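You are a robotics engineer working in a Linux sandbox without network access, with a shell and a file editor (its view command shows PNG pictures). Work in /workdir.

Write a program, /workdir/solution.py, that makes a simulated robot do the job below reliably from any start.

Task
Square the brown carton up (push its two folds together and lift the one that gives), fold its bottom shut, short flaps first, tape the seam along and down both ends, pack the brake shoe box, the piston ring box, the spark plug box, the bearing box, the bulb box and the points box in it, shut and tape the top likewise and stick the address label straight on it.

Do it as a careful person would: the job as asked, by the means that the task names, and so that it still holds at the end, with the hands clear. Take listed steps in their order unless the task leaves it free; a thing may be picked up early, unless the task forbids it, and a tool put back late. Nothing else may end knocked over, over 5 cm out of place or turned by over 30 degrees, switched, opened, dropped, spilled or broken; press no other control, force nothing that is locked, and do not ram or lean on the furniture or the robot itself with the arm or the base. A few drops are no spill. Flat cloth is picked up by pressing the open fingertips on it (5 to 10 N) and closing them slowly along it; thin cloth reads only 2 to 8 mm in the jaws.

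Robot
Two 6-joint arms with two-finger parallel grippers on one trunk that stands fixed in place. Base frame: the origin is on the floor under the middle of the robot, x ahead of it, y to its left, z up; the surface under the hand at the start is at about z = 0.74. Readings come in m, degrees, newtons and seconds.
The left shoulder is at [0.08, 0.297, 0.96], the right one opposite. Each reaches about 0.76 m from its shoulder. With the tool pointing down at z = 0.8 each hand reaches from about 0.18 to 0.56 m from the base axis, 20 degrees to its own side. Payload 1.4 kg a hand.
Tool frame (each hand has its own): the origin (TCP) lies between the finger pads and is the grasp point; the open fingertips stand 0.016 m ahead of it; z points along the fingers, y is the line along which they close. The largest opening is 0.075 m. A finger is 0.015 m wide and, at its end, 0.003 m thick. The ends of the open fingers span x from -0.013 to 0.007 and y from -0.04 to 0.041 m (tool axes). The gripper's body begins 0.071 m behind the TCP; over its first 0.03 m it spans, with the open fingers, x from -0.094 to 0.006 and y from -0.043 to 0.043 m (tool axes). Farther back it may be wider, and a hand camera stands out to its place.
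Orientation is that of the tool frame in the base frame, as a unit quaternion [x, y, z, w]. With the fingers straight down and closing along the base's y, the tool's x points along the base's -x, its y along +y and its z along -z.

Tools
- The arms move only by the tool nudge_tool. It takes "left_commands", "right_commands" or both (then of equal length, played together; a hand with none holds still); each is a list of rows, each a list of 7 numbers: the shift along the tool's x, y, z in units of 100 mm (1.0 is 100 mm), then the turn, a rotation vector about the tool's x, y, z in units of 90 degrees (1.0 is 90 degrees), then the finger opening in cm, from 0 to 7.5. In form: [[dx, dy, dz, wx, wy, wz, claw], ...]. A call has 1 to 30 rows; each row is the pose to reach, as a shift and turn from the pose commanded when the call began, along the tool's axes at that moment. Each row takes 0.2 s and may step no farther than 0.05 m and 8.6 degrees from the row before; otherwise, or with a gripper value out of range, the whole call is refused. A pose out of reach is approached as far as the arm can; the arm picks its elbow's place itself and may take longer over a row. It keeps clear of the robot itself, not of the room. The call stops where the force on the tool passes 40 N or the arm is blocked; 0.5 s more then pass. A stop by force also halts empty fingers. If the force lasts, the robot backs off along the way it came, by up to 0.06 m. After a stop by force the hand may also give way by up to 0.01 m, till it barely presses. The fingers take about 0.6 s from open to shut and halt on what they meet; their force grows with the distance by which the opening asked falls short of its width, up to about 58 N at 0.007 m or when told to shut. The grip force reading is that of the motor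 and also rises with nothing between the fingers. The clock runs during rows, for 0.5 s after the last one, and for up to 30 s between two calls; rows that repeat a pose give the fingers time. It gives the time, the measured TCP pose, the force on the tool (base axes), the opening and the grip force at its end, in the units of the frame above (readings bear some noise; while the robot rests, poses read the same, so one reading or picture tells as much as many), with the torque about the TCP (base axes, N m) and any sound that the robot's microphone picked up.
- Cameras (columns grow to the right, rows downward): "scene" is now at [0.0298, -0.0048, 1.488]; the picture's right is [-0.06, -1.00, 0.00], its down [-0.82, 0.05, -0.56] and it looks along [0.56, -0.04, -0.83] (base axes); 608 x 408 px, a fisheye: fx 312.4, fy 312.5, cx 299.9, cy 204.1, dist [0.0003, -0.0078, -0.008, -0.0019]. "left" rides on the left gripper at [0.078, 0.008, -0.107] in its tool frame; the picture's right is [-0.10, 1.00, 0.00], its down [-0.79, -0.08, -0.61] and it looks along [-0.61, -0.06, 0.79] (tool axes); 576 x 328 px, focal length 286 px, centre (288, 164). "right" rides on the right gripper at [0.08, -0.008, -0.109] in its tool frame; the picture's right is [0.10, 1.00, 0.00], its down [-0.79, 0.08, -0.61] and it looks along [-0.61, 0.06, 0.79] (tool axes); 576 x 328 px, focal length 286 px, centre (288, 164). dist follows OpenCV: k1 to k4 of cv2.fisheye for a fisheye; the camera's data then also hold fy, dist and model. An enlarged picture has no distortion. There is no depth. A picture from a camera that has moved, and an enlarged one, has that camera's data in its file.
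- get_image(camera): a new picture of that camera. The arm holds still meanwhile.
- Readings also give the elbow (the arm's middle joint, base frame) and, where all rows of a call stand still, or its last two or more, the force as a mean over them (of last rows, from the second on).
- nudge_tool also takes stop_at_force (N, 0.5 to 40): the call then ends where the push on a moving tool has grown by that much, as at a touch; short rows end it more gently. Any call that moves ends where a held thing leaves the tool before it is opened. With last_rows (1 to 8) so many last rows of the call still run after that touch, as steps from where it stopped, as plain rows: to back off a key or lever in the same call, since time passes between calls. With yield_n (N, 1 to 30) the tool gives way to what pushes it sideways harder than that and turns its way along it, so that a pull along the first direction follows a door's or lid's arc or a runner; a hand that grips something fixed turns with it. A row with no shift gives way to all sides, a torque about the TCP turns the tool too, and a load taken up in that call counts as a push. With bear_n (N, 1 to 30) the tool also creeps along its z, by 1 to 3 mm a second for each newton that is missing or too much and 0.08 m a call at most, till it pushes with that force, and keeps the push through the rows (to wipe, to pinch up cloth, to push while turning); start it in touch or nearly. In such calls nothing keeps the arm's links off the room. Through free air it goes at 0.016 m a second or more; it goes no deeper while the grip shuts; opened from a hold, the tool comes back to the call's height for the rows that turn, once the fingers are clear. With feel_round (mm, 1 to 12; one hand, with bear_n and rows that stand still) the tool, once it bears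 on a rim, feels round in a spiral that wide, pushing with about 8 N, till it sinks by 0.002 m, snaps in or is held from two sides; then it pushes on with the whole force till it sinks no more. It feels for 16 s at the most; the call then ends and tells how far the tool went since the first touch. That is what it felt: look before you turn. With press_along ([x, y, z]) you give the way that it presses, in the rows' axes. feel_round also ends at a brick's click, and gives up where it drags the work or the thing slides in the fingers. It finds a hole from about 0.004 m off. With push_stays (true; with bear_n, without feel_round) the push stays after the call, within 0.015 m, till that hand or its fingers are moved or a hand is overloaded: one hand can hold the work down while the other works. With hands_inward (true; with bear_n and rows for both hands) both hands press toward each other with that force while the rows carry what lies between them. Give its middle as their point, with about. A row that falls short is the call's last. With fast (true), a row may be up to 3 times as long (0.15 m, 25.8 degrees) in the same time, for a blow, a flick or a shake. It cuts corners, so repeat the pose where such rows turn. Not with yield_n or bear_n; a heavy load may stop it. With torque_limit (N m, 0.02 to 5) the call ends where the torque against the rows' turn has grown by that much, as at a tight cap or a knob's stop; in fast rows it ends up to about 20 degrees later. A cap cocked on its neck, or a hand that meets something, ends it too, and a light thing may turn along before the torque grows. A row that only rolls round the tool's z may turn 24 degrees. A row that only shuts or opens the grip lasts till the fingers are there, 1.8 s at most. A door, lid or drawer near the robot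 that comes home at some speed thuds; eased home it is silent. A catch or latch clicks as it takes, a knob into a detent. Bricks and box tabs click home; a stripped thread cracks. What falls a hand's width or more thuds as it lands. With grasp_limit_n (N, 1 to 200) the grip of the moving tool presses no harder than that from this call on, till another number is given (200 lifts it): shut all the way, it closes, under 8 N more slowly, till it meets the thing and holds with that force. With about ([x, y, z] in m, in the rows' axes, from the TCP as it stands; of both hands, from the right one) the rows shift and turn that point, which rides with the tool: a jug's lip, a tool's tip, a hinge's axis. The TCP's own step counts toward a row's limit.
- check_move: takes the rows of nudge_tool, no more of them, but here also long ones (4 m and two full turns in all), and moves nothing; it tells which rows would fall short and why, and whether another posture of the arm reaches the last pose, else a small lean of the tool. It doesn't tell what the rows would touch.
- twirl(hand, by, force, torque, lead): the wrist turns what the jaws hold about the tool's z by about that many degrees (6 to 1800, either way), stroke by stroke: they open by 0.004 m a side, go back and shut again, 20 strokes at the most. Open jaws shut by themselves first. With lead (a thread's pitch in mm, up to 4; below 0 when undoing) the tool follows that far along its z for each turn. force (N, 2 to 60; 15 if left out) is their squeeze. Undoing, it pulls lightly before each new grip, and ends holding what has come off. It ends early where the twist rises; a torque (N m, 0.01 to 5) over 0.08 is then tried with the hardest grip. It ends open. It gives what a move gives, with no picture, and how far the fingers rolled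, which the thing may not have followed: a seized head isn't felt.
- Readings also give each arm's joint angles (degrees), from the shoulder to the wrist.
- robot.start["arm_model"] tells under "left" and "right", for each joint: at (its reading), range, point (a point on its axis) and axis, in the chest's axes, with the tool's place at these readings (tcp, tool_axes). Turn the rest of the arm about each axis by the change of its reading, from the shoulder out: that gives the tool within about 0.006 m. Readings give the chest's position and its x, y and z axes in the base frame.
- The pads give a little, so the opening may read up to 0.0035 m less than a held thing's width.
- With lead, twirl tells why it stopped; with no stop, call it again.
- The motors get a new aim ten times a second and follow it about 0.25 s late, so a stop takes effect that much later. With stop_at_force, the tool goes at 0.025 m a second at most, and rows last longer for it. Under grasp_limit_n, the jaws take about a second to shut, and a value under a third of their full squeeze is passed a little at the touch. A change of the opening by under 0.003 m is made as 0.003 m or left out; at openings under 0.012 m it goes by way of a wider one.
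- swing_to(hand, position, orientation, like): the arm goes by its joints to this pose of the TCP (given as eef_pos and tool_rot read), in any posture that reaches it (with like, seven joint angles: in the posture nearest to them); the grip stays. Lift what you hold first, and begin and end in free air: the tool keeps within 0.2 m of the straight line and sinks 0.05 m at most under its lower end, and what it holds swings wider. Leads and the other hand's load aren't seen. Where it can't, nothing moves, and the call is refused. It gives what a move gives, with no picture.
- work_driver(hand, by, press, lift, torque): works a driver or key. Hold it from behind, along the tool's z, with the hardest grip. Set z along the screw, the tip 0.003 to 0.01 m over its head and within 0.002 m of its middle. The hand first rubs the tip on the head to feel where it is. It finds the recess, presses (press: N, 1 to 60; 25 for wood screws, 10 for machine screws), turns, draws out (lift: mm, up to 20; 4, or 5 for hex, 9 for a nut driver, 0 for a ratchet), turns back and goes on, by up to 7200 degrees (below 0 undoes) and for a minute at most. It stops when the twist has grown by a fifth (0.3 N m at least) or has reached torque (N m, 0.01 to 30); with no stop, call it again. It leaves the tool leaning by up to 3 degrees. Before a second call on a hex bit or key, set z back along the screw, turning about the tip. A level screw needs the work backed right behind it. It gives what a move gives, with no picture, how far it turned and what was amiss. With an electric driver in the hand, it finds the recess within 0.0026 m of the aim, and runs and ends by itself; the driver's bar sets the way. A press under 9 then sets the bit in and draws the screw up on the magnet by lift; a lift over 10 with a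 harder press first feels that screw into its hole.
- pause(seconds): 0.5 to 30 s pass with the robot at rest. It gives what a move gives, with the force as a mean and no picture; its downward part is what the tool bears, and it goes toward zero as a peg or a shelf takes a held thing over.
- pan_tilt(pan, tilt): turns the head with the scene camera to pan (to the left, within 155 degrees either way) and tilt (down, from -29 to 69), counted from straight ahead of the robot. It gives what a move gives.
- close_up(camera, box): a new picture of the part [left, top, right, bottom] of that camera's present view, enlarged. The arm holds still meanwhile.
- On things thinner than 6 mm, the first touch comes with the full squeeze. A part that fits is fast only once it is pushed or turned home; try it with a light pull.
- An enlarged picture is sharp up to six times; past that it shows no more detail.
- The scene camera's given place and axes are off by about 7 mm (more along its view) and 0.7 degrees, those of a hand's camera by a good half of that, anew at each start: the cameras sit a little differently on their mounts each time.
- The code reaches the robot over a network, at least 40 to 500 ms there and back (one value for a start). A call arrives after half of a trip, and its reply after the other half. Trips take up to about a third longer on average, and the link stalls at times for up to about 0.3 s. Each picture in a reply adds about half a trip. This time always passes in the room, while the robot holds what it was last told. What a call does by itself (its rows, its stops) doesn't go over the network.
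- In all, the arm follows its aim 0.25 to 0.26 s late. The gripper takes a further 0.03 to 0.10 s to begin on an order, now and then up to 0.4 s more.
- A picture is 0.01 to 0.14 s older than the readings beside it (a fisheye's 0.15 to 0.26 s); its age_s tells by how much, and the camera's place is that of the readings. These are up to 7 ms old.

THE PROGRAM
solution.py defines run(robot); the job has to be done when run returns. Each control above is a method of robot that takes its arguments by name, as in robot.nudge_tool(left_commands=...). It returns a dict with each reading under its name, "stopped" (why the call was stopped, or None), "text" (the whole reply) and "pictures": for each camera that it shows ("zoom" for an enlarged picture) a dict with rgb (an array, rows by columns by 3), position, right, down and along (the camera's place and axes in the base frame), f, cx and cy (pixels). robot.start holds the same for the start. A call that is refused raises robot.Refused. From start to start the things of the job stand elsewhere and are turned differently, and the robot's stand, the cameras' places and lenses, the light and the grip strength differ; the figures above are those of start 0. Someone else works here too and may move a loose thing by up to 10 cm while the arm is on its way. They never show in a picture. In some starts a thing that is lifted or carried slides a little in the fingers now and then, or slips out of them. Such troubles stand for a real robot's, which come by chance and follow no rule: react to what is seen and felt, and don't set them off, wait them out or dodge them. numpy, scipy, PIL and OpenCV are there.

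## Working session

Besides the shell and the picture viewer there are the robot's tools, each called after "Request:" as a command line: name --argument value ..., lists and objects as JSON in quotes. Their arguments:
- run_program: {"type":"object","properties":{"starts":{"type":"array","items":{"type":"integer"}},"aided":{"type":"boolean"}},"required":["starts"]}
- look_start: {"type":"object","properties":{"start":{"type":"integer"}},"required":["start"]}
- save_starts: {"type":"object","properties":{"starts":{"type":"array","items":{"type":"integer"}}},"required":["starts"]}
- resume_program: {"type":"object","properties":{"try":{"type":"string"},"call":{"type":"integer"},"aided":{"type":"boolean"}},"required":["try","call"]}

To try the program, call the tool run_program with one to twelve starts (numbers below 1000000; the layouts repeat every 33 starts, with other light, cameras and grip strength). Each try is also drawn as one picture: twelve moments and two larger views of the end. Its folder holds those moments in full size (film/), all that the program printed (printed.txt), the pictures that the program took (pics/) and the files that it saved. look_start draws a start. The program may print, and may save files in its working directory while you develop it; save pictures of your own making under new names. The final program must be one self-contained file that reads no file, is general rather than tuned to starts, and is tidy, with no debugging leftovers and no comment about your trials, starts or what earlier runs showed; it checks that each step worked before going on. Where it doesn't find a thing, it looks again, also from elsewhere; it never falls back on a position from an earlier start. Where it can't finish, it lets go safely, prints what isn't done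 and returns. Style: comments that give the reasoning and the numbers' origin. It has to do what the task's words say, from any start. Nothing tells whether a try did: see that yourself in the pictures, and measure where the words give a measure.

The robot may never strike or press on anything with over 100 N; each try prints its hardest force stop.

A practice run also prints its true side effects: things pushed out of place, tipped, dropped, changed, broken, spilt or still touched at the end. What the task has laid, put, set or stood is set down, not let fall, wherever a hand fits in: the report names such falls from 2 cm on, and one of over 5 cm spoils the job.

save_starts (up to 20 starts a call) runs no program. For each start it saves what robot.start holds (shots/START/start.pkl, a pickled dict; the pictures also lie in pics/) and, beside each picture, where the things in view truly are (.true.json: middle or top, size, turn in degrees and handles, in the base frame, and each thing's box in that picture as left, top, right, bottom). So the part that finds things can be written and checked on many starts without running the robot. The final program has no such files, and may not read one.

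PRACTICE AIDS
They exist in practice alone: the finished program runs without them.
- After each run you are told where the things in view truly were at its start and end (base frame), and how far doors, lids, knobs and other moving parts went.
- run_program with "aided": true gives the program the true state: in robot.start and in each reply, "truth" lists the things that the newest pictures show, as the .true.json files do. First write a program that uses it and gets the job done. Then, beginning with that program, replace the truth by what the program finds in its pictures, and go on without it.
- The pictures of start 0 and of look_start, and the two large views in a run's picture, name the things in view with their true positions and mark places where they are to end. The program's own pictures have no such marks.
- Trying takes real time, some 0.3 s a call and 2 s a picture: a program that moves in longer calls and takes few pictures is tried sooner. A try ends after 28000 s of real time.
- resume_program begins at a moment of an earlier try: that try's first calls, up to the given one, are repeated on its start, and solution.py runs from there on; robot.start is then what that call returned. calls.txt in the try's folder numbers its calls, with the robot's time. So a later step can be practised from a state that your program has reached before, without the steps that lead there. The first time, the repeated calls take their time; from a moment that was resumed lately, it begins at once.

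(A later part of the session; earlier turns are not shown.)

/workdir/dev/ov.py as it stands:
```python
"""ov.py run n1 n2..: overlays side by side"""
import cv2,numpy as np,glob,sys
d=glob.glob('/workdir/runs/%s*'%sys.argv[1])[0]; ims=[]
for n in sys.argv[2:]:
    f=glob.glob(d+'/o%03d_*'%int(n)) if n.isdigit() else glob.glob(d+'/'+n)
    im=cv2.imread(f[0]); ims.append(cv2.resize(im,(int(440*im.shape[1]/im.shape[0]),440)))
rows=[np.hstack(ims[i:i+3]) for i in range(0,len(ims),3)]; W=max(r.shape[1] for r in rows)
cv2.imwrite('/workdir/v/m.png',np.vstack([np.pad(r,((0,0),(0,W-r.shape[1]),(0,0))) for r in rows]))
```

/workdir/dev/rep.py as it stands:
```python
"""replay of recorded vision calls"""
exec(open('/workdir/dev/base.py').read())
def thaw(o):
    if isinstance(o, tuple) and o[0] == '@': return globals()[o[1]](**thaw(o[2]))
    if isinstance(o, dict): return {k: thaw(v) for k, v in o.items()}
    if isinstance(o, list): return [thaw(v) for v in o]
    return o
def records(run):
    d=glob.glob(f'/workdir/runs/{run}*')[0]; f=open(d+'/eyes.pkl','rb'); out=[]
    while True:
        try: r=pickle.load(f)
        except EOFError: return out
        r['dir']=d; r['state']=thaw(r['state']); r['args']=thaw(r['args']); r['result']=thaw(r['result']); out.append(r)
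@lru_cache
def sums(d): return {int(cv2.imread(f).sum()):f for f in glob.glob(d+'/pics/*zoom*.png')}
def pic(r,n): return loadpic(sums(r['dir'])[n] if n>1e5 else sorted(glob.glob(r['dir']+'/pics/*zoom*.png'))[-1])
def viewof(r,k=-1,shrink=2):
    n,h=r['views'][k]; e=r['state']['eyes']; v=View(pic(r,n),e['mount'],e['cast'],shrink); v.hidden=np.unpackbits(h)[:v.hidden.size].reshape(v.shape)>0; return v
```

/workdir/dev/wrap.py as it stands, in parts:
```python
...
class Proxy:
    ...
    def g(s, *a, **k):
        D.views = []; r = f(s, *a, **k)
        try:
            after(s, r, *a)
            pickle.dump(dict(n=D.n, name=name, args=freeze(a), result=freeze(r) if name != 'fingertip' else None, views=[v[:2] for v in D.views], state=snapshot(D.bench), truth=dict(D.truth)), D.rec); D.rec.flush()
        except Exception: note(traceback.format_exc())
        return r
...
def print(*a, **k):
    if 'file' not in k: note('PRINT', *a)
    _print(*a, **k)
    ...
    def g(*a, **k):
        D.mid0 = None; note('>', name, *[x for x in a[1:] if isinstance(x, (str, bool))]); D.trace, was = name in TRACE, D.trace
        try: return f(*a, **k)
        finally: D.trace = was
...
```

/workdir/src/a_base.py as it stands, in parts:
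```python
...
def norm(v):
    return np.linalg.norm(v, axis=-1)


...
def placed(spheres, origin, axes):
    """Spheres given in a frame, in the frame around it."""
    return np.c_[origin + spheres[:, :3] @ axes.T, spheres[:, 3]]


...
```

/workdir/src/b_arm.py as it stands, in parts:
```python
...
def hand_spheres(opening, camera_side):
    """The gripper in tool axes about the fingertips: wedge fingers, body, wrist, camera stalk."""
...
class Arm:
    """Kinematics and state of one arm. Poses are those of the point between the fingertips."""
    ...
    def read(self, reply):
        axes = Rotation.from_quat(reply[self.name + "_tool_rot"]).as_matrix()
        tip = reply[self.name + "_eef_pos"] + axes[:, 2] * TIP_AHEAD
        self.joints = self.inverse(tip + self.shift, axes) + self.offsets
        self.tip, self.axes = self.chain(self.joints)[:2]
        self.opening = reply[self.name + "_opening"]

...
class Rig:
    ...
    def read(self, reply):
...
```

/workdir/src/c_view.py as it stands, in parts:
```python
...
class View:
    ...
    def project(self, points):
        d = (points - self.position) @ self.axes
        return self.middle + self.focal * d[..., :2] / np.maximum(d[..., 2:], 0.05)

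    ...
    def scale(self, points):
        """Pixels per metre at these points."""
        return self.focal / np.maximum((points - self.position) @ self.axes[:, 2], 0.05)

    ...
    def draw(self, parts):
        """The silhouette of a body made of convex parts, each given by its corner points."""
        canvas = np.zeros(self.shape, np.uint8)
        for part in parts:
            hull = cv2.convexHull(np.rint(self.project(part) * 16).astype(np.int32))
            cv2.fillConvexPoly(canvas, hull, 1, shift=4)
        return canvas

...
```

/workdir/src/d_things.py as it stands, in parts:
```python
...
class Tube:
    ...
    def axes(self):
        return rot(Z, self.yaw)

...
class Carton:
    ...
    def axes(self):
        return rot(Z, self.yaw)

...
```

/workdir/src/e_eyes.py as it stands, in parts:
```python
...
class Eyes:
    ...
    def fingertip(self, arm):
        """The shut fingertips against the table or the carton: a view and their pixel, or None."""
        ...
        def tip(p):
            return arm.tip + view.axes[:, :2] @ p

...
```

```bash
cd /workdir; cat src/i_tape.py
```

```text
# ------------------------------------------------------------------------------------------- tape

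GUN_TILTS, TAPING_TILT = np.arange(0, 41, 5), 15  # of the fingers on the handle


def gun_grasps(gun, reverse, tilts):
    """Fingertip points and tool axes on the handle, from above.

    The gun lies pointing away from the robot, and can only be taken with the hand's body towards
    the roller. To tape, the wrist needs the reverse grasp; so the gun is parked crosswise, where
    both are in reach, and taken anew. With the body over the roll, the hand has to keep back.
    """
    axes = rot(Y, -np.asarray(tilts, float)) @ DOWN @ rot(Z, 180 * reverse)
    along = [-0.046 if reverse else np.interp(tilt, (0, 25), (-0.066, -0.048)) for tilt in tilts]
    return gun.origin + grid(along, [-0.016], [-0.021]).T @ gun.axes.T, gun.axes @ axes


def gun_ease(bench, gun, reverse, things):
    tilts = [TAPING_TILT] if reverse else GUN_TILTS
    return bench.ease_from_above(bench.right, *gun_grasps(gun, reverse, tilts), things, 0.06)


def parking_room(bench, gun, things):
    """How far a lying gun keeps from the things, the turning carton and the table's edge."""
    spheres = gun.points()
    return min(min(thing.gap(spheres).min() for thing in things),
               (norm(spheres[:, :2] - bench.spot[:2]) - spheres[:, 3]).min() - 0.14,
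               gun.centre[0] - bench.eyes.edge - 0.04)


def parking_place(bench):
    """A place for the gun, out of the carton's way, where both grasps are in reach."""
    things = bench.things(bench.items[GUN], bench.carton)
    here, options = gun_ease(bench, bench.items[GUN], False, things), []
    for x, y, yaw in grid(np.arange(bench.eyes.edge + 0.02, bench.eyes.edge + 0.22, 0.015),
                          np.arange(-0.4, -0.12, 0.015), range(-110, -39, 5)).T:
        gun = Gun(vec(x, y, Gun.HEIGHT), rot(Z, yaw))
        if (room := parking_room(bench, gun, things)) > 0:
            ease = min(np.minimum(here, gun_ease(bench, gun, False, things)).max(),
                       gun_ease(bench, gun, True, things)[0])
            options.append((min(ease, 1.3) + min(room / 0.03, 1.3) + min(ease, room / 0.02, 1), gun))
    if not options:
        raise Trouble("there is no room to park the tape gun")
    return max(options, key=lambda option: option[0])[1]


def take_gun(bench, reverse, tilt):
    arm, gun = bench.right, bench.items[GUN]
    (tip,), (axes,) = gun_grasps(gun, reverse, [tilt])
    bench.descend(arm, GUN, Goal(tip, axes, 0.06))
    gripped = (gun.at(Gun.GRIP) - arm.tip) @ axes * (1, 0, 1)  # the jaws centre the handle
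    held = Gun(gripped - axes.T @ gun.axes @ Gun.GRIP, axes.T @ gun.axes)
    bench.lift(arm, Load(GUN, held, gun, Gun.HANDLE, Gun.WEIGHT, held.at(Gun.ROLLER)), FULL_GRIP)


def move_gun(bench, place):
    """Carry the gun to a place, with the hand's body over the roll."""
    gun = bench.items[GUN]
    ease = np.minimum(*(gun_ease(bench, at, False, bench.things(gun)) for at in (gun, place)))
    take_gun(bench, False, GUN_TILTS[np.argmax(np.minimum(ease, 1) - 0.005 * abs(GUN_TILTS - 20))])
    bench.gun_home = bench.gun_home or gun
    bench.put_down(bench.right, place)
    bench.rest()
    if shifted(place, bench.see(GUN), 0.025, 12, 360):
        raise Trouble("the tape gun is not where it was put")


class Seam:
    """Taping one seam, from its far end (on the right) to its near one. Places are those of the
    roller's axle: along the seam from its middle, and above the hinges.

    The tape takes only under more than 3 N, and parts where it is not pressed on for 4 cm. Along
    the seam the arm gives by 17 mm a newton, so a roller that was pressed round a corner would
    shoot ahead. It is therefore pressed on up to each corner, lifted round it and pressed on again.
    """

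    ON_WALL, ON_TOP = 5.5, 8  # N; downwards, more of the push is lost to friction in the joints
    RADIUS = Gun.ROLLER_RADIUS

    def __init__(self, bench):
        self.rig, self.arm, self.carton = bench.rig, bench.right, bench.carton
        self.along = self.above = None  # as last read
        self.start = self.top = None  # as read with the roller on the far wall, and on the top
        self.laid = None  # where the tape was last heard to take on the top
        self.force, self.whole = self.ON_TOP, True

    def goal(self, along, above, lean=0):
        """The gun stands on its roller, with the handle leaning forwards."""
        axes = self.carton.axes @ rot(X, -lean) @ np.column_stack([-Z, -Y, -X])
        return self.arm.holding(Gun(self.carton.at(0, along, above) - axes @ Gun.ROLLER, axes))

    def roll(self, along, above, lean=0, forward=0, down=0, step=0.006, hold=0):
        arm, (across, ahead, _) = self.arm, self.carton.axes.T
        free = [across] + [ahead] * (not forward) + [Z] * (not down)
        arm.trim = sum(direction * (direction @ arm.trim) for direction in free)
        goal = replace(self.goal(along, above, lean), push=forward * ahead - down * Z)
        self.rig.move({arm: goal}, step=step, turn=3, hold=hold)
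        _, self.along, self.above = (arm.contact() - self.carton.at(0, 0, 0)) @ self.carton.axes
        if not down or self.above > above - 0.01:  # or else it has dropped over the edge
            arm.correct(free, gain=0.5)

    def hover(self, along, above, lean=0):
        for _ in range(4):
            self.roll(along, above, lean, step=0.012, hold=1)
            if max(abs(self.along - along), abs(self.above - above)) < 0.004:
                break

    def listen(self, may_snap=False):
        """Tape that sticks is heard to rip off the roll, and to snap if it parts."""
        heard, self.rig.heard = self.rig.heard, []
        self.whole &= "rip" in heard and (may_snap or "snap" not in heard)

    def feel(self):
        """The roller's place is in doubt by up to 2 cm. So it runs up the far wall, too lightly
        for the tape to take, until the wall gives out."""
        self.roll(-LONG - 0.045, -0.03, step=0.015, hold=1)
        self.start = -LONG - self.RADIUS
        for _ in range(2):
            self.roll(self.start, -0.028, forward=1.6, step=0.0025, hold=2)
            self.start = self.along
        for above in np.arange(-0.018, 0.045, 0.004):
            self.roll(self.start, above, forward=1.6)
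            if (over := min(self.along - self.start, self.RADIUS)) > 0.004:
                corner = self.above - np.sqrt(over * (2 * self.RADIUS - over))
                self.top = corner + 0.003 + self.RADIUS  # the long flaps lie on the wall's edge
                return
        raise Trouble("the roller does not find the carton's edge")

    def up_far_wall(self):
        """Each end is 0.045 long: just short of the end that comes up from the other seam."""
        level = self.top - self.RADIUS
        self.roll(self.start - 0.01, self.above)
        self.hover(self.start - 0.008, level - 0.042)
        self.rig.heard = []
        self.roll(self.start, level - 0.042, forward=self.ON_WALL, hold=2)
        for depth in (0.034, 0.026, 0.019, 0.013, 0.011):
            if self.above < level - 0.015:
                self.roll(self.start, level - depth, forward=self.ON_WALL)
        self.listen(may_snap=True)

    def along_top(self, along, lean):
        """The tape is heard every 2 cm. If it falls silent, go back and press harder."""
        for _ in range(3):
            count = self.rig.heard.count("rip")
            self.roll(along, self.top, lean, down=self.force)
            if self.above > self.top - 0.004:
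                self.top = self.above
            if self.rig.heard.count("rip") > count:
                self.laid = self.along
            if self.along < self.laid + 0.027:
                return
            self.force = min(self.force + 2.5, 14)
            self.roll(self.laid, self.top, lean, down=self.force)

    def to_middle(self):
        self.roll(self.start - 0.003, self.above)
        self.hover(self.start - 0.003, self.top + 0.01)
        self.hover(self.start + 0.022, self.top + 0.008)
        self.roll(self.start + 0.023, self.top, down=self.force, hold=1)
        self.laid, self.top = self.along, self.above
        for along in np.linspace(self.start + 0.04, 0, 5):
            self.along_top(along, np.interp(along, (-0.1, 0), (0, 5)))
        self.listen()

    def over_near_edge(self):
        """The handle leans ever farther forwards, so that the roller can reach down the near wall;
        at 54 degrees the side plate would lift it off the top. For the edge it feels its way."""
        last = self.start + 2 * LONG - 0.015
        for along in np.linspace(0.015, last, 5):
            self.along_top(along, 5 + 38 * along / last)
        for along in np.arange(last + 0.005, last + 0.07, 0.005):
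            if self.above > self.top - 0.01:
                self.roll(along, self.top, 43, down=self.force - 2.5)
        self.listen()

    def down_near_wall(self):
        level = self.top - self.RADIUS
        self.hover(self.along + 0.003, level - 0.014, 46)
        self.roll(self.along, level - 0.014, 48, forward=-self.ON_WALL, hold=1)
        end = self.along
        self.roll(end, level - 0.03, 54, forward=-self.ON_WALL, step=0.004)
        self.listen()
        for depth in (0.039, 0.044, 0.046):
            if self.above > level - 0.042:
                self.roll(end, level - depth, 54, forward=-self.ON_WALL, step=0.004)
        for away in np.arange(0.004, 0.13, 0.02):  # drawn away by 0.1, the tape is cut
            self.roll(end + away, level - 0.048 + 0.3 * away, 54 - 300 * away)
        self.whole &= "snap" in self.rig.heard


def lay_tape(bench):
    """Run the tape up the far end wall, along the seam and down the near one, and cut it."""
    rig, left, right = bench.rig, bench.left, bench.right
    carton = bench.see_carton()
    seam = Seam(bench)

    def straddle(along, above, jaws, force=0):
        return Goal(carton.at(0, along, 0.003 + above), carton.axes @ tilted(-90, 42, 0), jaws,
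                    -force * Z)

    def steady(out, above, force=0):
        return Goal(carton.at(0.052 + out, 0.03, 0.003 + above), tilted(-85, 49, -118), 0, -force * Z)

    bench.go({right: seam.goal(-LONG - 0.05, 0.035)})
    bench.check_hold(right)
    gripped = right.load
    held = bench.eyes.seek("the tape gun", bench.eyes.held_gun, right, gripped.thing)
    right.load = replace(gripped, thing=held, contact=held.at(Gun.ROLLER))
    # The open left hand straddles the seam and presses both long flaps shut.
    bench.approach({left: straddle(0.06, 0.08, WIDE)})
    rig.move({left: [straddle(0.06, 0.05, WIDE), straddle(0.06, 0, WIDE, 10)]}, step=0.008, hold=2)
    rig.move({left: straddle(0.06, 0, 0.035, 14)}, hold=5)
    bench.carton = replace(carton, flaps=np.full(4, 90.0))
    seam.feel()
    seam.up_far_wall()
    seam.to_middle()
    # The tape now holds the flaps; the left hand moves aside and holds the carton instead.
    rig.move({left: [straddle(0.06, 0, 0.035), straddle(0.11, 0.04, 0.035)]}, step=0.012)
    rig.move({left: straddle(0.11, 0.04, 0).moved(0.08 * carton.axes[:, 0])})
    bench.go({left: steady(0.02, 0.04)})
    rig.move({left: [steady(0, 0), steady(0, 0, 17)]}, step=0.008)
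    seam.over_near_edge()
    seam.down_near_wall()
    rig.move({left: [steady(0, 0.005), steady(0.06, 0.05)]}, step=0.012)
    seam.roll(LONG + 0.1, 0.06, 10, step=0.02)
    right.load = gripped
    bench.rest(left)
    if not seam.whole:
        raise Trouble("the tape has not been laid in one piece")


def tape(bench):
    # At this yaw the right arm reaches the seam's far end, and the gun passes the left shoulder.
    yaw = np.interp(bench.spot[0], (0.41, 0.45), (63, 59))
    slide(bench, replace(bench.carton, centre=bench.spot, yaw=yaw))
    gun = bench.see(GUN)
    if not bench.gun_home or gun_ease(bench, gun, True, bench.things(gun))[0] < 0.3:
        move_gun(bench, parking_place(bench))
    take_gun(bench, True, TAPING_TILT)
    lay_tape(bench)
    bench.put_down(bench.right, bench.right.load.source)
    bench.rest()
    if bench.see_carton().flaps[::2].min() < 70:
        raise Trouble("the tape does not hold the flaps")
    bench.carton = replace(bench.carton, flaps=np.full(4, 90.0), taped=True)


def return_gun(bench):
    if shifted(bench.gun_home, bench.see(GUN), 0.025, 12, 360):
        move_gun(bench, bench.gun_home)
```

```bash
cd /workdir; grep -E "=====|PRINT|heard" runs/112_start37/log.txt | cut -c1-120 | sed 's/  */ /g' | sed -n 4,60p; python dev/tp.py 112_start37 | head -42 | cut -c1-120
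```

```text
218 392.7 PRINT the carton is not square; trying again
222 397.6 ===== 2 squaring the carton real 317
281 533.9 PRINT stopped in row 9 (left hand): the force on the tool passed its limit at 40 N (the readings are from aft
289 550.1 ===== 2 squaring the carton real 437
303 585.9 ===== 3 standing it on its top real 467
309 594.5 PRINT the carton has moved; trying again
313 603.5 ===== 3 standing it on its top real 477
333 643.0 ===== 4 folding the short bottom flaps real 510
358 681.5 ===== 5 folding the long bottom flaps real 540
397 765.6 ===== 6 taping the bottom real 605
455 872.1 PRINT the tape gun is not in the hand; trying again
461 885.2 ===== 6 taping the bottom real 688
493 939.0 PRINT the tape gun is not in the hand; trying again
499 952.2 ===== 6 taping the bottom real 726
649 1364.7 PRINT the tape has not been laid in one piece; trying again
660 1389.7 ===== 6 taping the bottom real 1273
755 1611.1 ! heard: rip, rip
756 1616.0 ! heard: rip
778 1675.7 ! heard: snap
801 1708.7 PRINT Stopped: the tape has not been laid in one piece. Not done: taping the bottom, laying the carton down, 
0 n519 step6 y61 sk-2 heldT [32 -0 8] [11 -7 7] -2 -2 L -159,-20 -131,-40 -130,-27 -131,-15 -130,-13 -131,-8 -131,-6 -13
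1 n694 step6 y62 sk4 heldT [33 0 -1] [13 -7 3] -1 -2 L -157,-20 -134,-38 -134,-23 -134,-16 -135,-13 -135,-9 -135,-7 -132
```

```bash
cd /workdir; cat dev/tp.py; python dev/tp.py 112_start37; python dev/tp.py 112_start52; dev/l 112_start37 430 456 | cut -c1-100 | sed 's/  */ /g' | grep -v " l \["
```

```text
"""tp.py RUN [k ...]: roller track (along, above, across in mm) in each lay_tape"""
import sys,re,glob,numpy as np
d=sorted(glob.glob('/workdir/runs/'+sys.argv[1]+'*'))[0]; ks=[int(x) for x in sys.argv[2:]]
k=-1;on=False;out=[]
for l in open(d+'/log.txt'):
    if '=====' in l: step=int(l.split()[3])
    if '> lay_tape' in l: k+=1;on=True;c=None;out.append([]);top=0.74+.101+(.076 if step==6 else .002);snd='';go=0
    elif on and ('PRINT' in l or '=====' in l): on=False
    if not on: continue
    m=re.search(r'carton Carton \[([^\]]*)\]',l)
    if m and c is None:
        v=[float(x) for x in m[1].split()];c=np.array([v[0],v[1],top]);a=np.radians(v[2]);R=np.array([[np.cos(a),-np.sin(a),0],[np.sin(a),np.cos(a),0],[0,0,1]]); out[-1].append('n%s step%d y%.0f sk%.0f'%(l.split()[0],step,v[2],v[3]))
    if 'held gun' in l: out[-1].append('held'+re.sub(r'array|\'|[a-z(),.]| +(?= )','',l.split('held gun')[1].strip()))
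    if 'heard' in l: snd=''.join(w[0].upper() for w in l.split('heard:')[1].replace(',',' ').split())
    m=re.search(r'ROLLER (\S+) m(\S+) .* f \[([^\]]*)\]',l)
    if m and go and out[-1][-1]!='L':
        f=np.array([float(x) for x in m[3].replace(',',' ').split()])@R
        out[-1][-1]+='(%s m%s f%.0f,%.0f)'%(m[1],m[2],f[1],f[2])
    m=re.search(r' ([lr]) \[([^\]]*)\] e\[([^\]]*)\] r(\d+)( F\d+)?',l)
    if m and c is not None:
        p=(np.array([float(x) for x in m[2].split()])-c)@R*1e3; e=np.array([float(x) for x in m[3].split()])@R
        if m[1]=='l': go=1; out[-1].append('L') if out[-1][-1]!='L' else 0
        elif go: out[-1].append('%.0f,%.0f%s%s'%(p[1],p[2],('x%.0f'%p[0]) if abs(p[0])>4 else '',snd)); snd=''
for i,o in enumerate(out):
    if not ks or i in ks: print(i,' '.join(o))
0 n519 step6 y61 sk-2 heldT [32 -0 8] [11 -7 7] -2 -2 L -159,-20 -131,-40 -130,-27 -131,-15 -130,-13 -131,-8 -131,-6 -130,-1 -130,3 -129,7 -127,11 -122,14 -138,14x5 -135,-49 -137,-42 -140,-35 -126,-37 -126,-32 -126,-14 -126,-7 -135,-2 -134,32 -133,26 -110,21 -110,21 -110,21 -110,21 -108,18 -103,18 -76,18 -82,16 -76,17 -83,15x-4 -77,15 -82,14 -68,14 -76,14 -67,15 -76,14 -67,15 -76,14 -47,15 -61,14 -47,15 -60,14 -45,14 -59,14 -26,15 -54,14 -26,14 -54,14 -25,14 -54,14 L -2,14 -62,14 -3,14 -63,14 -2,14 -61,14 16,14x-4 -71,13 16,13 -70,13 15,14 -72,14 35,13x-6 -80,12 32,13x-4 -80,12 32,13x-4 -81,12 51,12x-8 -86,12x6 47,12x-8 -86,11x6 47,12x-6 -86,11x6 65,12x-11 -87,11x9 61,11x-12 -89,11x10 62,11x-12 -90,10x10 70,12x-6 79,11x-6 87,11x-4 93,11 100,11 105,11x-4 110,11x-4 115,11 156,-48x-18 177,-17x7 175,-15x8 169,-18 164,-15 121,4x-22 111,-21 112,-35 112,-43 112,-46 126,-53x8 142,-58 166,-46 185,-37 207,-28 227,-21 244,-14 L 212,68
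1 n694 step6 y62 sk4 heldT [33 0 -1] [13 -7 3] -1 -2 L -157,-20 -134,-38 -134,-23 -134,-16 -135,-13 -135,-9 -135,-7 -132,0 -128,5 -144,5 -139,-59 -144,-44 -129,-50 -129,-39 -129,-24 -129,-18 -129,-15 -136,-13 -139,15 -122,13 -111,15 -111,11 -107,11 -80,11 -84,9 -79,10 -84,8 -78,9 -84,8 -73,9 -81,8 -73,8 -81,8 -73,8 -80,8 -53,8 -64,7 -48,8 -63,7 -49,8 -61,7 -28,8 -56,7 -27,8 -54,7 -28,8 -54,7 L -3,8 -58,7x5RR -3,7R 24,7 44,7 25,7 38,7 21,7 37,7 21,7 50,7 19,6x6 48,7x-5 17,6 45,7x-6 15,6x5 63,7x-8 13,7x10 58,7x-10 11,7x10 58,7x-11 11,7x9 64,8x-8 72,8x-7 81,7x-5S 87,7x-5 95,7 102,7 144,-46x-11 163,-21x7 162,-17x12 156,-21x5 149,-19 114,-3x-19 112,-28 112,-39 112,-46 113,-50 119,-57x6 134,-60 157,-50 178,-39 199,-32 217,-23 238,-17 L 212,70
0 n303 step6 y62 sk-1 heldT [ 5 -0 -2] [2 3 1] 1 2 L -155,-33 -125,-30 -125,-30 -126,-23 -126,-16 -126,-8 -126,-6 -126,-2 -124,3 -122,6 -134,18 -134,-33 -132,-39 -122,-47R -122,-45 -122,-33R -122,-22 -122,-13R -130,-7 -131,28 -131,28 -128,22 -104,17 -103,11R -97,12 -72,12R -48,12R -25,12R -1,12R L 19,12R 35,11R 56,10x-5R 66,8x-5R 80,7x-5 81,7 90,7R 97,7 102,8R 109,7 113,7 134,-12 147,-17x6
1 n417 step6 y62 sk-0 heldT [ 7 -0 -3] [ 2 1 -1] 1 1 L -153,-32 -139,-29 -140,-24 -140,-17 -140,-13 -140,-10 -140,-5 -139,-1 -135,5 -148,4 -147,-42 -135,-49R -135,-46 -135,-35R -135,-23 -136,-14R -142,-8 -145,30x5 -144,25 -141,17 -119,14R -118,10 -114,10 -86,11R -54,11R -26,12R 0,12R L 21,12R 32,11R 47,9x-5 57,8x-6R 65,6x-5 67,7 76,7R 83,7 90,7R 97,7 99,7 119,-11 134,-15x7 128,-21 126,-23 111,-14x-7R 109,-30x6R 110,-41x5 110,-48R 117,-53 130,-58x-7 156,-48 175,-38 198,-29 215,-24S 237,-17 L 213,61 -101,-117x-463 -101,-121x-463 -100,-122x-462 -99,-145x-461 -98,-147x-461 -98,-147x-462 -14,-99x-291
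2 n509 step6 y62 sk-1 heldT [ 6 -0 -2] [ 1 2 -0] 1 1 L -154,-36 -137,-28 -138,-22 -137,-16 -138,-14 -137,-9 -138,-5 -138,-2 -137,2 -130,8 -146,9 -144,-42 -133,-48R -132,-46 -132,-31R -133,-19 -132,-12R -141,-7 -143,31x4 -141,26 -139,20 -116,15R -116,15 -116,15 -115,15 -115,11 -110,12 -82,12R -53,12R -25,12R -1,13R L 22,13R 31,12 45,10x-5R 60,9x-6R 69,7 72,8R 77,8 85,8 90,8R 98,8 102,8 122,-13 139,-14x9 132,-24 131,-22 129,-19 114,-12x-7R 112,-29x5R 112,-42 113,-47R 120,-51 134,-56x-5 157,-47 178,-37 198,-29 217,-22S 239,-16 L 213,60x4 -95,-116x-456 -95,-121x-455 -94,-123x-457 -94,-145x-456 -93,-147x-456 -93,-146x-456 -2,-100x-290
431 835.0 gun [0.397 -0.237 0.769] y-41 err [7. -18. 0.] 2
433 843.1 r [0.353 -0.216 0.792] e[2 2 4] r1 o59.8 
434 844.2 r [0.351 -0.217 0.788] e[0 0 0] r1 o59.8 
435 846.0 r [0.384 -0.217 0.778] e[33 1 30] r10 o59.8 
436 847.1 r [0.384 -0.217 0.776] e[33 1 28] r12 o59.8 
437 848.2 r [0.384 -0.217 0.774] e[32 1 26] r14 o59.8 
438 849.6 r [0.348 -0.22 0.785] e[-3 -2 -3] r1 o59.8 
439 850.6 r [0.348 -0.222 0.788] e[2 1 0] r1 o59.8 
440 851.7 r [0.346 -0.223 0.787] e[-1 -1 -1] r1 o59.8 
441 853.6 r [0.374 -0.22 0.777] e[28 3 29] r8 o59.8 
442 854.6 r [0.375 -0.219 0.775] e[29 4 27] r11 o59.8 
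443 855.7 r [0.375 -0.219 0.774] e[29 4 26] r13 o59.8 
444 857.0 r [0.344 -0.227 0.784] e[-3 -4 -4] r1 o59.8 
445 857.8 r [0.357 -0.215 0.79] e[2 -3 2] r1 o59.8 
446 858.9 r [0.355 -0.214 0.788] e[0 -1 0] r1 o59.8 
447 860.8 r [0.383 -0.209 0.777] e[27 3 29] r8 o59.8 
448 861.9 r [0.384 -0.209 0.775] e[28 3 27] r10 o59.8 
449 862.9 r [0.384 -0.209 0.774] e[28 3 26] r13 o59.8 
450 864.4 r [0.353 -0.217 0.783] e[-3 -4 -5] r1 o59.8 
451 865.5 r [0.342 -0.228 0.788] e[-1 -1 0] r1 o59.8 
452 867.3 r [0.344 -0.226 0.752] e[2 2 4] r1 o59.8 
453 868.4 r [0.343 -0.227 0.748] e[1 1 0] r1 o59.8 
454 870.5 r [0.342 -0.228 0.747] e[-1 0 -1] r1 
455 872.1 r [0.466 -0.382 0.785] e[6 -5 16] r4 o60.3 
455 872.1 PRINT the tape gun is not in the hand; trying again
```

```bash
cd /workdir; grep -E " tip |calib|CAL" runs/112_start37/log.txt | cut -c1-170 | sed 's/  */ /g'; grep -E " gun " runs/112_start37/log.txt | sed 's/  */ /g' | cut -c1-80 | head -16; grep -n "tip " dev/wrap.py | cut -c1-300; python dev/ov.py 112_start37 429 431 $(ls runs/112_start37 | grep "_gun" | grep "^o4[6-9]" | head -1 | cut -c2-4)
```

```text
 17 5.5 > calibrate
 21 19.8 tip left [0.429 0.323 0.74 ] [ -5.9 -16.8]
 26 28.6 tip left [0.429 0.32 0.744] None
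 29 35.5 tip left [0.446 0.164 0.841] [-5.9 -8.1]
 31 40.8 tip left [0.432 0.04 0.856] [-6. -9.6]
 33 44.6 tip left [0.359 0.098 0.978] [-3.2 -6.5]
 38 57.2 tip right [ 0.429 -0.16 0.741] None
 43 65.7 tip right [ 0.429 -0.14 0.747] [-11.6 -1.9]
 46 73.8 tip right [ 0.442 -0.01 0.844] [ 0.3 -11.4]
 48 79.2 tip right [0.43 0.103 0.863] [ 5. -8.5]
 50 82.9 tip right [0.358 0.02 0.978] [ 2.9 -8.5]
 16 5.5 gun [ 0.579 -0.198 0.769] y5 err [17. 0. 0.] 0
 64 87.2 gun [ 0.574 -0.211 0.769] y6 err [ 12. -13. 0.] 2
407 784.1 gun [ 0.578 -0.21 0.769] y7 err [ 16. -12. 0.] 2
409 793.0 gun [ 0.574 -0.211 0.769] y7 err [ 12. -13. 0.] 2
427 821.0 gun [ 0.396 -0.236 0.769] y-42 err [ 6. -17. 0.] 1
429 828.0 gun None
431 835.0 gun [ 0.397 -0.237 0.769] y-41 err [ 7. -18. 0.] 2
455 872.1 PRINT the tape gun is not in the hand; trying again
463 885.2 gun [ 0.448 -0.247 0.769] y-49 err [ 9. -17. 0.] 1
465 892.7 gun None
467 899.7 gun [ 0.448 -0.248 0.769] y-49 err [ 9. -18. 0.] 1
493 939.0 PRINT the tape gun is not in the hand; trying again
501 952.2 gun [ 0.496 -0.259 0.769] y-56 err [ 12. -18. 0.] 2
503 958.7 gun None
505 964.7 gun [ 0.495 -0.259 0.769] y-56 err [ 11. -18. 0.] 2
521 994.1 held gun True [32. -0. 8.] [11. -7. 7.] -2 -2
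83:def world(arm, g): return Gun(arm.tip + arm.axes @ g.origin, arm.axes @ g.axes)
```

View /workdir/v/m.png

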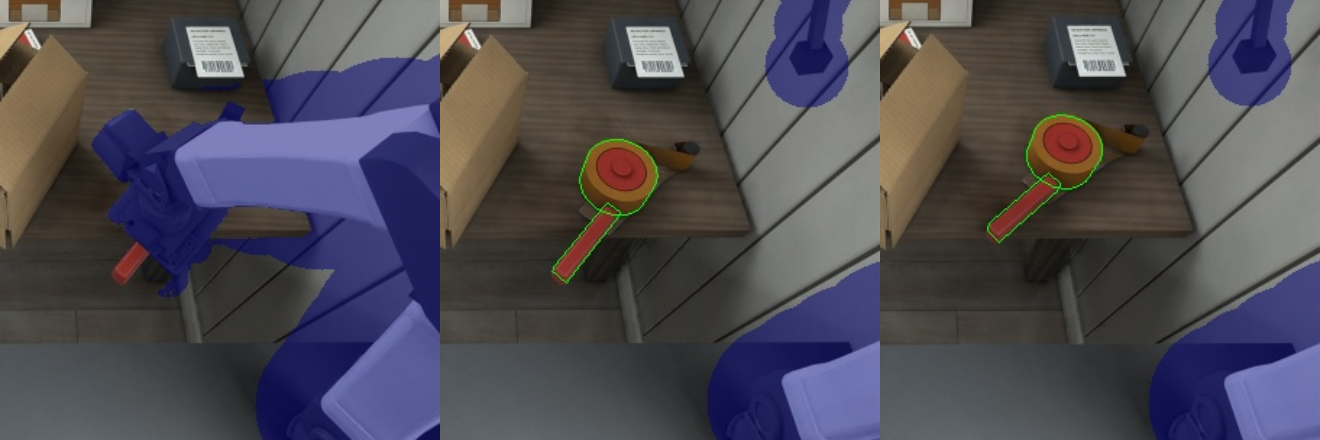

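```bash
cd /workdir/dev; cat > s_.py <<'EOF'
exec(open('rep.py').read())
import re
np.set_printoptions(precision=1)
seen=set()
for d in sorted(glob.glob('/workdir/runs/*_start*'))[::-1]:
    b=os.path.basename(d)
    if int(b[:3])<90 or not os.path.exists(d+'/ck01.pkl') or not os.path.exists(d+'/pics/005_zoom.png'): continue
    L=open(d+'/log.txt').read(); s=b.split('start')[1]
    if s in seen and s!='37': continue
    seen.add(s)
    R=records(b); g=[r for r in R if r['name']=='gun' and r['state']['eyes']['mount'].any()]
    if not g: continue
    S=g[0]['state']; e=re.findall(r' gun \[.*err (\[.*\])',L)
    print(b,'gun',*[x.replace('. ',' ').replace('.]',']').replace('  ',' ') for x in e[:2]],'off',S['right']['offsets'][:5],'sh',S['right']['shift']*1e3,'mount',S['eyes']['mount']*[1e3,1e3,1e3,1,1,1],'none',len(re.findall(r'tip .*None',L)),(re.findall(r'held gun True (\[.*?\])',L)+[''])[0])
EOF
python s_.py | sed 's/  */ /g'
```

```text
112_start52 gun [-3 -8 0] [-1 -5 0] off [-0.3 0. 0.2 -0.7 -0.5] sh [-1.6 -2.5 -2.5] mount [ 0.5 -3.7 7.1 -0.2 -0. 0.1] none 2 [ 5. -0. -2.]
112_start47 gun [-9 2 0] [ 3 -4 0] off [0.3 0.3 0.2 1.3 0.6] sh [ 6.4 -0.7 1.2] mount [ 6.6 -0.9 0.3 0.6 -0.2 -0.1] none 2 [ 5. -0. -6.]
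112_start42 gun [8 9 0] [ 7 -4 0] off [-0.1 -0. -0.1 -0.6 -0.8] sh [-3.8 -3.6 0.5] mount [ 6. 3. -20. 0.1 0.2 -0.4] none 2 
112_start37 gun [17 0 0] [ 12 -13 0] off [-0.7 0.1 0.1 1.5 -4. ] sh [ 8.2 -9.1 1.1] mount [ 2.3 3.2 -18.1 -0.2 0.5 -1.2] none 2 [32. -0. 8.]
112_start36 gun [-1 4 0] [ 3 -8 0] off [ 0.2 0. -0.2 -2.4 0.8] sh [-11.9 0.2 0.6] mount [-11.5 -0.5 -11.8 0.4 1. 0.1] none 1 [-3. -0. 11.]
112_start33 gun [ 16 -15 0] [-4 -4 0] off [ 0. 0.5 0.1 -0.3 -0.3] sh [ 0.7 -4.2 2.5] mount [-2.2 -2.4 -9.5 -1. -0.5 1. ] none 3 [ 5. -0. -15.]
106_start39 gun [13 4 0] [-1 -3 0] off [-0. -0.1 -0. -1.8 -0.2] sh [-8.4 -1.6 1.6] mount [ 4.2 0.8 -9.9 -0.4 0.1 0.6] none 2 [-2. -0. -5.]
106_start37 gun [17 0 0] [ 13 -13 0] off [-0.6 0. 0.1 1.5 -3.6] sh [ 8.1 -8.4 0.9] mount [ 3. 2.6 -19.9 -0.2 0.4 -1.3] none 2 
106_start34 gun [22 -3 0] [-1 -2 0] off [ 0.1 0.4 0. 0.7 -1. ] sh [ 5.1 -5.1 2.3] mount [ 0.2 1.3 -4.9 -1.1 0.1 0.2] none 3 [ 2. -0. -10.]
099_start50 gun [16 2 0] [16 -8 0] off [-1.4 0.2 0.3 -1.5 -3.2] sh [-4.4 -1.4 5.7] mount [ 6. 1.7 -4.8 0.1 0.2 -0.4] none 1 
099_start45 gun [16 -2 0] [ 7 -7 0] off [-0.4 -0.1 -0.4 0.1 -0.7] sh [-2.3 -1.5 -2.1] mount [ 1.9 0.9 -8.3 -0.5 0.1 -0.1] none 3 
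099_start43 gun [-4 -6 0] [-2 -4 0] off [0.4 0.1 0.7 3.1 0.7] sh [16.9 -2.7 1.7] mount [-4.2 -6.6 9.8 -0.1 0.3 0.5] none 1 [ 5. -0. -6.]
099_start40 gun [16 0 0] [ 1 -5 0] off [ 0. -0.2 0.2 -0.8 1.4] sh [-3.1 0.7 0.6] mount [-1.8 -1.4 0.6 -0.8 0.6 -0.2] none 1 
099_start38 gun [0 0 0] [ 3 -10 0] off [ 0.9 -0.3 0.4 1.3 2.8] sh [7.2 2.3 0.1] mount [ -2.1 -5.6 -28.6 -0.1 0.1 -0. ] none 2 [ 4. 0. 16.]
099_start37 gun [18 0 0] [ 17 -14 0] off [-0.9 0. 0.1 1.4 -4.3] sh [ 7.4 -8.7 0.4] mount [ 2.2 3.2 -21.4 -0.2 0.5 -1.1] none 3 
099_start35 gun [ 25 -13 0] [ 3 -3 0] off [-0.4 0.1 0.3 1.7 -2.3] sh [ 9.9 -7.2 2.5] mount [-1.4 0.5 -3.3 -1.2 -0.3 -0.3] none 2 [11. -0. -8.]
093_start37 gun [18 0 0] [ 13 -13 0] off [-0.8 0. 0.1 1.4 -4. ] sh [ 7.7 -8.1 0.7] mount [ 2.2 3.3 -17.2 -0.2 0.5 -0.9] none 2 
090_start37 gun [18 0 0] [ 13 -13 0] off [-0.8 0.1 0.1 1.4 -4. ] sh [ 7.8 -8.3 0.8] mount [ 2.5 3.6 -16.5 -0.2 0.5 -1. ] none 2 
```

```bash
cd /workdir; ls runs/112_start37 | grep "^o0[2-5]" | tr '\n' ' '; sed -n 36,82p dev/wrap.py | cut -c1-260
```

```text
o054_carton.jpg o055_label.jpg     if not t: return ''
    o = 'T%s y%d t%d' % (np.array(t['centre']), wrap(t['yaw'] + 90 - 45, 180) + 45, t['tilt'])
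    if t['tilt'] > 80:
        y = t['yaw'] + 90; c = vec(*t['centre']) + heading(y) * SHORT; o = 'T%s y%d t%d' % (c, wrap(y - 45, 180) + 45, t['tilt'])
    return o + ' ' + ' '.join(''.join(w[0] for w in n.split()[2:]) + '=%.0f' % v['now'] for n, v in sorted(T.items()) if n.startswith('brown carton') and 'now' in v and abs(v['now']) > 3 and (n.endswith('flap') or 'right' in n))
def true_roller(rig):
    T = D.truth; g = D.fresh.get('red tape gun')
    if not (g and rig.right.load and rig.right.load.name == GUN): return ''
    if 'brown carton' not in T: return ''
    a = vec(*T['brown carton']['centre']); u = heading(T['brown carton']['yaw'])
    if 'brown carton back wall' in D.fresh and 'brown carton' in D.fresh: D.across = vec(*T['brown carton back wall']['centre']) - a
    b = a + getattr(D, 'across', 0)
    if u[0] > 0: u = -u
    mid = (a + b) / 2 + Z * WALL / 2; c = vec(*g['centre']); v = vec(*g['handles'][0]) - c
    lean = np.degrees(np.arctan2(v @ u, v[2]) - np.arctan2(0.016, 0.094))
    along = (c - mid) @ u + 0.05 * cos(lean) - 0.1415 * sin(lean); up = (c - mid)[2] - 0.05 * sin(lean) - 0.1415 * cos(lean)
    if not hasattr(D, 'mid0') or D.mid0 is None: D.mid0 = mid
    return 'ROLLER %.0f,%.0f/%.0f m%.0f' % (along * 1e3, up * 1e3, lean, (mid - D.mid0) @ u * 1e3)
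def overlay(v, parts, name):
    im = cv2.resize(v.picture['rgb'], v.shape[::-1], interpolation=cv2.INTER_AREA)[..., ::-1].copy()
    im[v.hidden] = im[v.hidden] // 2 + np.uint8([60, 0, 0])
    for p in parts: cv2.drawContours(im, cv2.findContours(v.draw([p]), 0, 1)[0], -1, (0, 255, 0))
    cv2.imwrite('o%03d_%s.jpg' % (D.n, name), im)
def watch(cls, name, after):
    f = getattr(cls, name)
    def g(s, *a, **k):
        D.views = []; r = f(s, *a, **k)
        try:
            after(s, r, *a)
            pickle.dump(dict(n=D.n, name=name, args=freeze(a), result=freeze(r) if name != 'fingertip' else None, views=[v[:2] for v in D.views], state=snapshot(D.bench), truth=dict(D.truth)), D.rec); D.rec.flush()
        except Exception: note(traceback.format_exc())
        return r
    setattr(cls, name, g)
_view = Eyes.view
def view(s, *a, **k):
    v = _view(s, *a, **k); D.views.append((int(v.picture['rgb'].sum()), np.packbits(v.hidden), v)); return v
Eyes.view = view
def a_carton(s, r, g, *a):
    note('carton', r and '%s %s' % (type(r).__name__, r.numbers().round(3)), true_carton()); overlay(D.views[-1][2], (r or g[0]).parts(), 'carton')
def err(r, n, turn=0, period=180):
    t = D.truth.get(n)
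    if not r or not t: return r and (r.centre, round(yaw_of(r)))
    c = r.origin if isinstance(r, Gun) else r.centre
    return '%s y%.0f err %s %.0f%s' % (c, yaw_of(r), ((c - t['centre']) * 1e3).round(), wrap(yaw_of(r) - t['yaw'] - turn, period), ' tilt %d' % t['tilt'] if t['tilt'] else '')
def a_box(s, r, n, g, c): note(n, err(r, n, 0, 90)); (r or overlay(D.views[-1][2], g.parts(), 'box'))
def a_gun(s, r, *a): note('gun', err(r, 'red tape gun', 0, 360)); overlay(D.views[-1][2], r.parts() if r else [], 'gun')
def a_label(s, r, *a): note('label', err(r, 'address label', 90)); overlay(D.views[-1][2], r.parts() if r else [], 'label')
```

```bash
cd /workdir/dev; cat > tips.py <<'EOF'
"""tips.py RUN...: the calibration sights, with the wedge found"""
exec(open('/workdir/dev/rep.py').read())
class One(Eyes):
    def __init__(s,v): s.v=v
    def view(s,*a,**k): return s.v
ims=[]
for run in sys.argv[1:]:
  for r in [r for r in records(run) if r['name']=='fingertip'][:12]:
    name=r['args'][0] if isinstance(r['args'][0],str) else None
    S=r['state']; v=viewof(r,0,1); name=min(('left','right'),key=lambda n:norm(v.project(S[n]['tip'])-v.middle))
    arm=Arm(name); arm.__dict__.update(S[name]); f=One(v).fingertip(arm); im=v.picture['rgb'][...,::-1].copy()
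    cv2.circle(im,np.int32(v.project(arm.tip)).tolist(),6,(0,0,255),-1)
    if f: cv2.circle(im,np.int32(f[1]).tolist(),7,(0,255,0),-1)
    ims.append(cv2.resize(im,(220,220),interpolation=cv2.INTER_AREA))
ims+=[ims[0]*0]*(-len(ims)%5)
cv2.imwrite('/workdir/v/m.png',np.vstack([np.hstack(ims[i:i+5]) for i in range(0,len(ims),5)]))
EOF
python tips.py 112_start37
```

```text
(no output)
```

View /workdir/v/m.png

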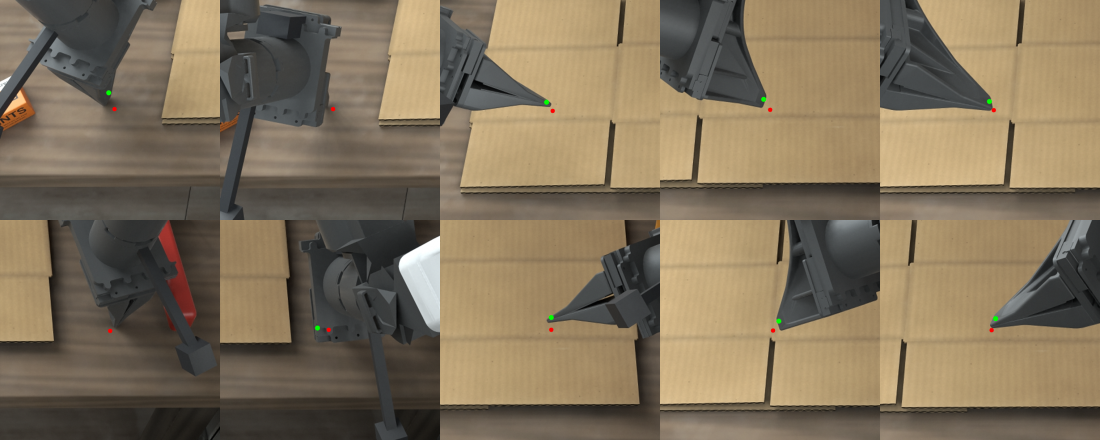

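```bash
cd /workdir/dev; cat > s_.py <<'EOF'
exec(open('rep.py').read())
ims=[]; seen=set()
for d in sorted(glob.glob('/workdir/runs/*_start*'))[::-1]:
    b=os.path.basename(d); s=b.split('start')[1]
    if int(b[:3])<90 or s in seen or not os.path.exists(d+'/ck01.pkl') or not os.path.exists(d+'/pics/005_zoom.png'): continue
    seen.add(s); o=[]
    for r in [r for r in records(b) if r['name']=='fingertip'][:12]:
        S=r['state']; v=viewof(r,0,1); name=min(('left','right'),key=lambda n:norm(v.project(S[n]['tip'])-v.middle))
        arm=Arm(name); arm.__dict__.update(S[name])
        if arm.tip[2]>0.78: continue
        body=placed(hand_spheres(0,arm.side)[42:60],arm.tip,arm.axes)[:,:3]
        m=cv2.distanceTransform(1-v.draw([body]),cv2.DIST_L2,3); px=np.int32(v.project(arm.tip)); free=m[px[1],px[0]]/v.scale(arm.tip)
        class One(Eyes):
            def __init__(s): pass
            def view(s,*a,**k): return v
        f=One().fingertip(arm); o.append('%s%d:%d%s'%(name[0],np.degrees(np.arccos(-arm.axes[2,2])),free*1e3,'+' if f else '-'))
        if free>0.012 and len(ims)<24:
            im=v.picture['rgb'][...,::-1].copy(); cv2.circle(im,px.tolist(),4,(0,0,255),-1)
            if f: cv2.circle(im,np.int32(f[1]).tolist(),5,(0,255,0),-1)
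            ims.append(cv2.resize(im[130:480,130:480],(140,140),interpolation=cv2.INTER_AREA))
    print(s,*o)
ims+=[ims[0]*0]*(-len(ims)%8)
cv2.imwrite('/workdir/v/m.png',np.vstack([np.hstack(ims[i:i+8]) for i in range(0,len(ims),8)]))
EOF
python s_.py
```

```text
52 l10:10- l36:0- r10:12+ r37:8+
47 l10:19- l48:80+ l36:0+ r10:4+ r36:0-
42 l10:6- l50:39+ l36:0+ r10:7- r51:57+ r37:0+
37 l10:7+ l36:0- r10:13- r36:0+
36 l10:12- l49:67+ l36:0+ r49:29+ r36:0+
33 l10:22- l48:52+ l36:0- r10:0+ r49:48+ r36:0-
39 l10:13- l48:64+ l36:0+ r10:0+ r36:0-
34 l10:9- l49:77+ l36:0- r10:3+ r49:26+ r36:0-
50 l10:16+ l36:3+ r10:11- r36:0+
45 l10:5- l50:61+ l36:0- r10:9- r50:63+ r36:0+
43 l10:13+ l36:0+ r10:2+ r36:0-
40 l11:18+ l36:0+ r10:8+ r36:0-
38 l10:5- l36:0+ r10:4- r50:25+ r36:0+
35 l10:12- l49:70+ l36:0- r10:6+ r37:0+
```

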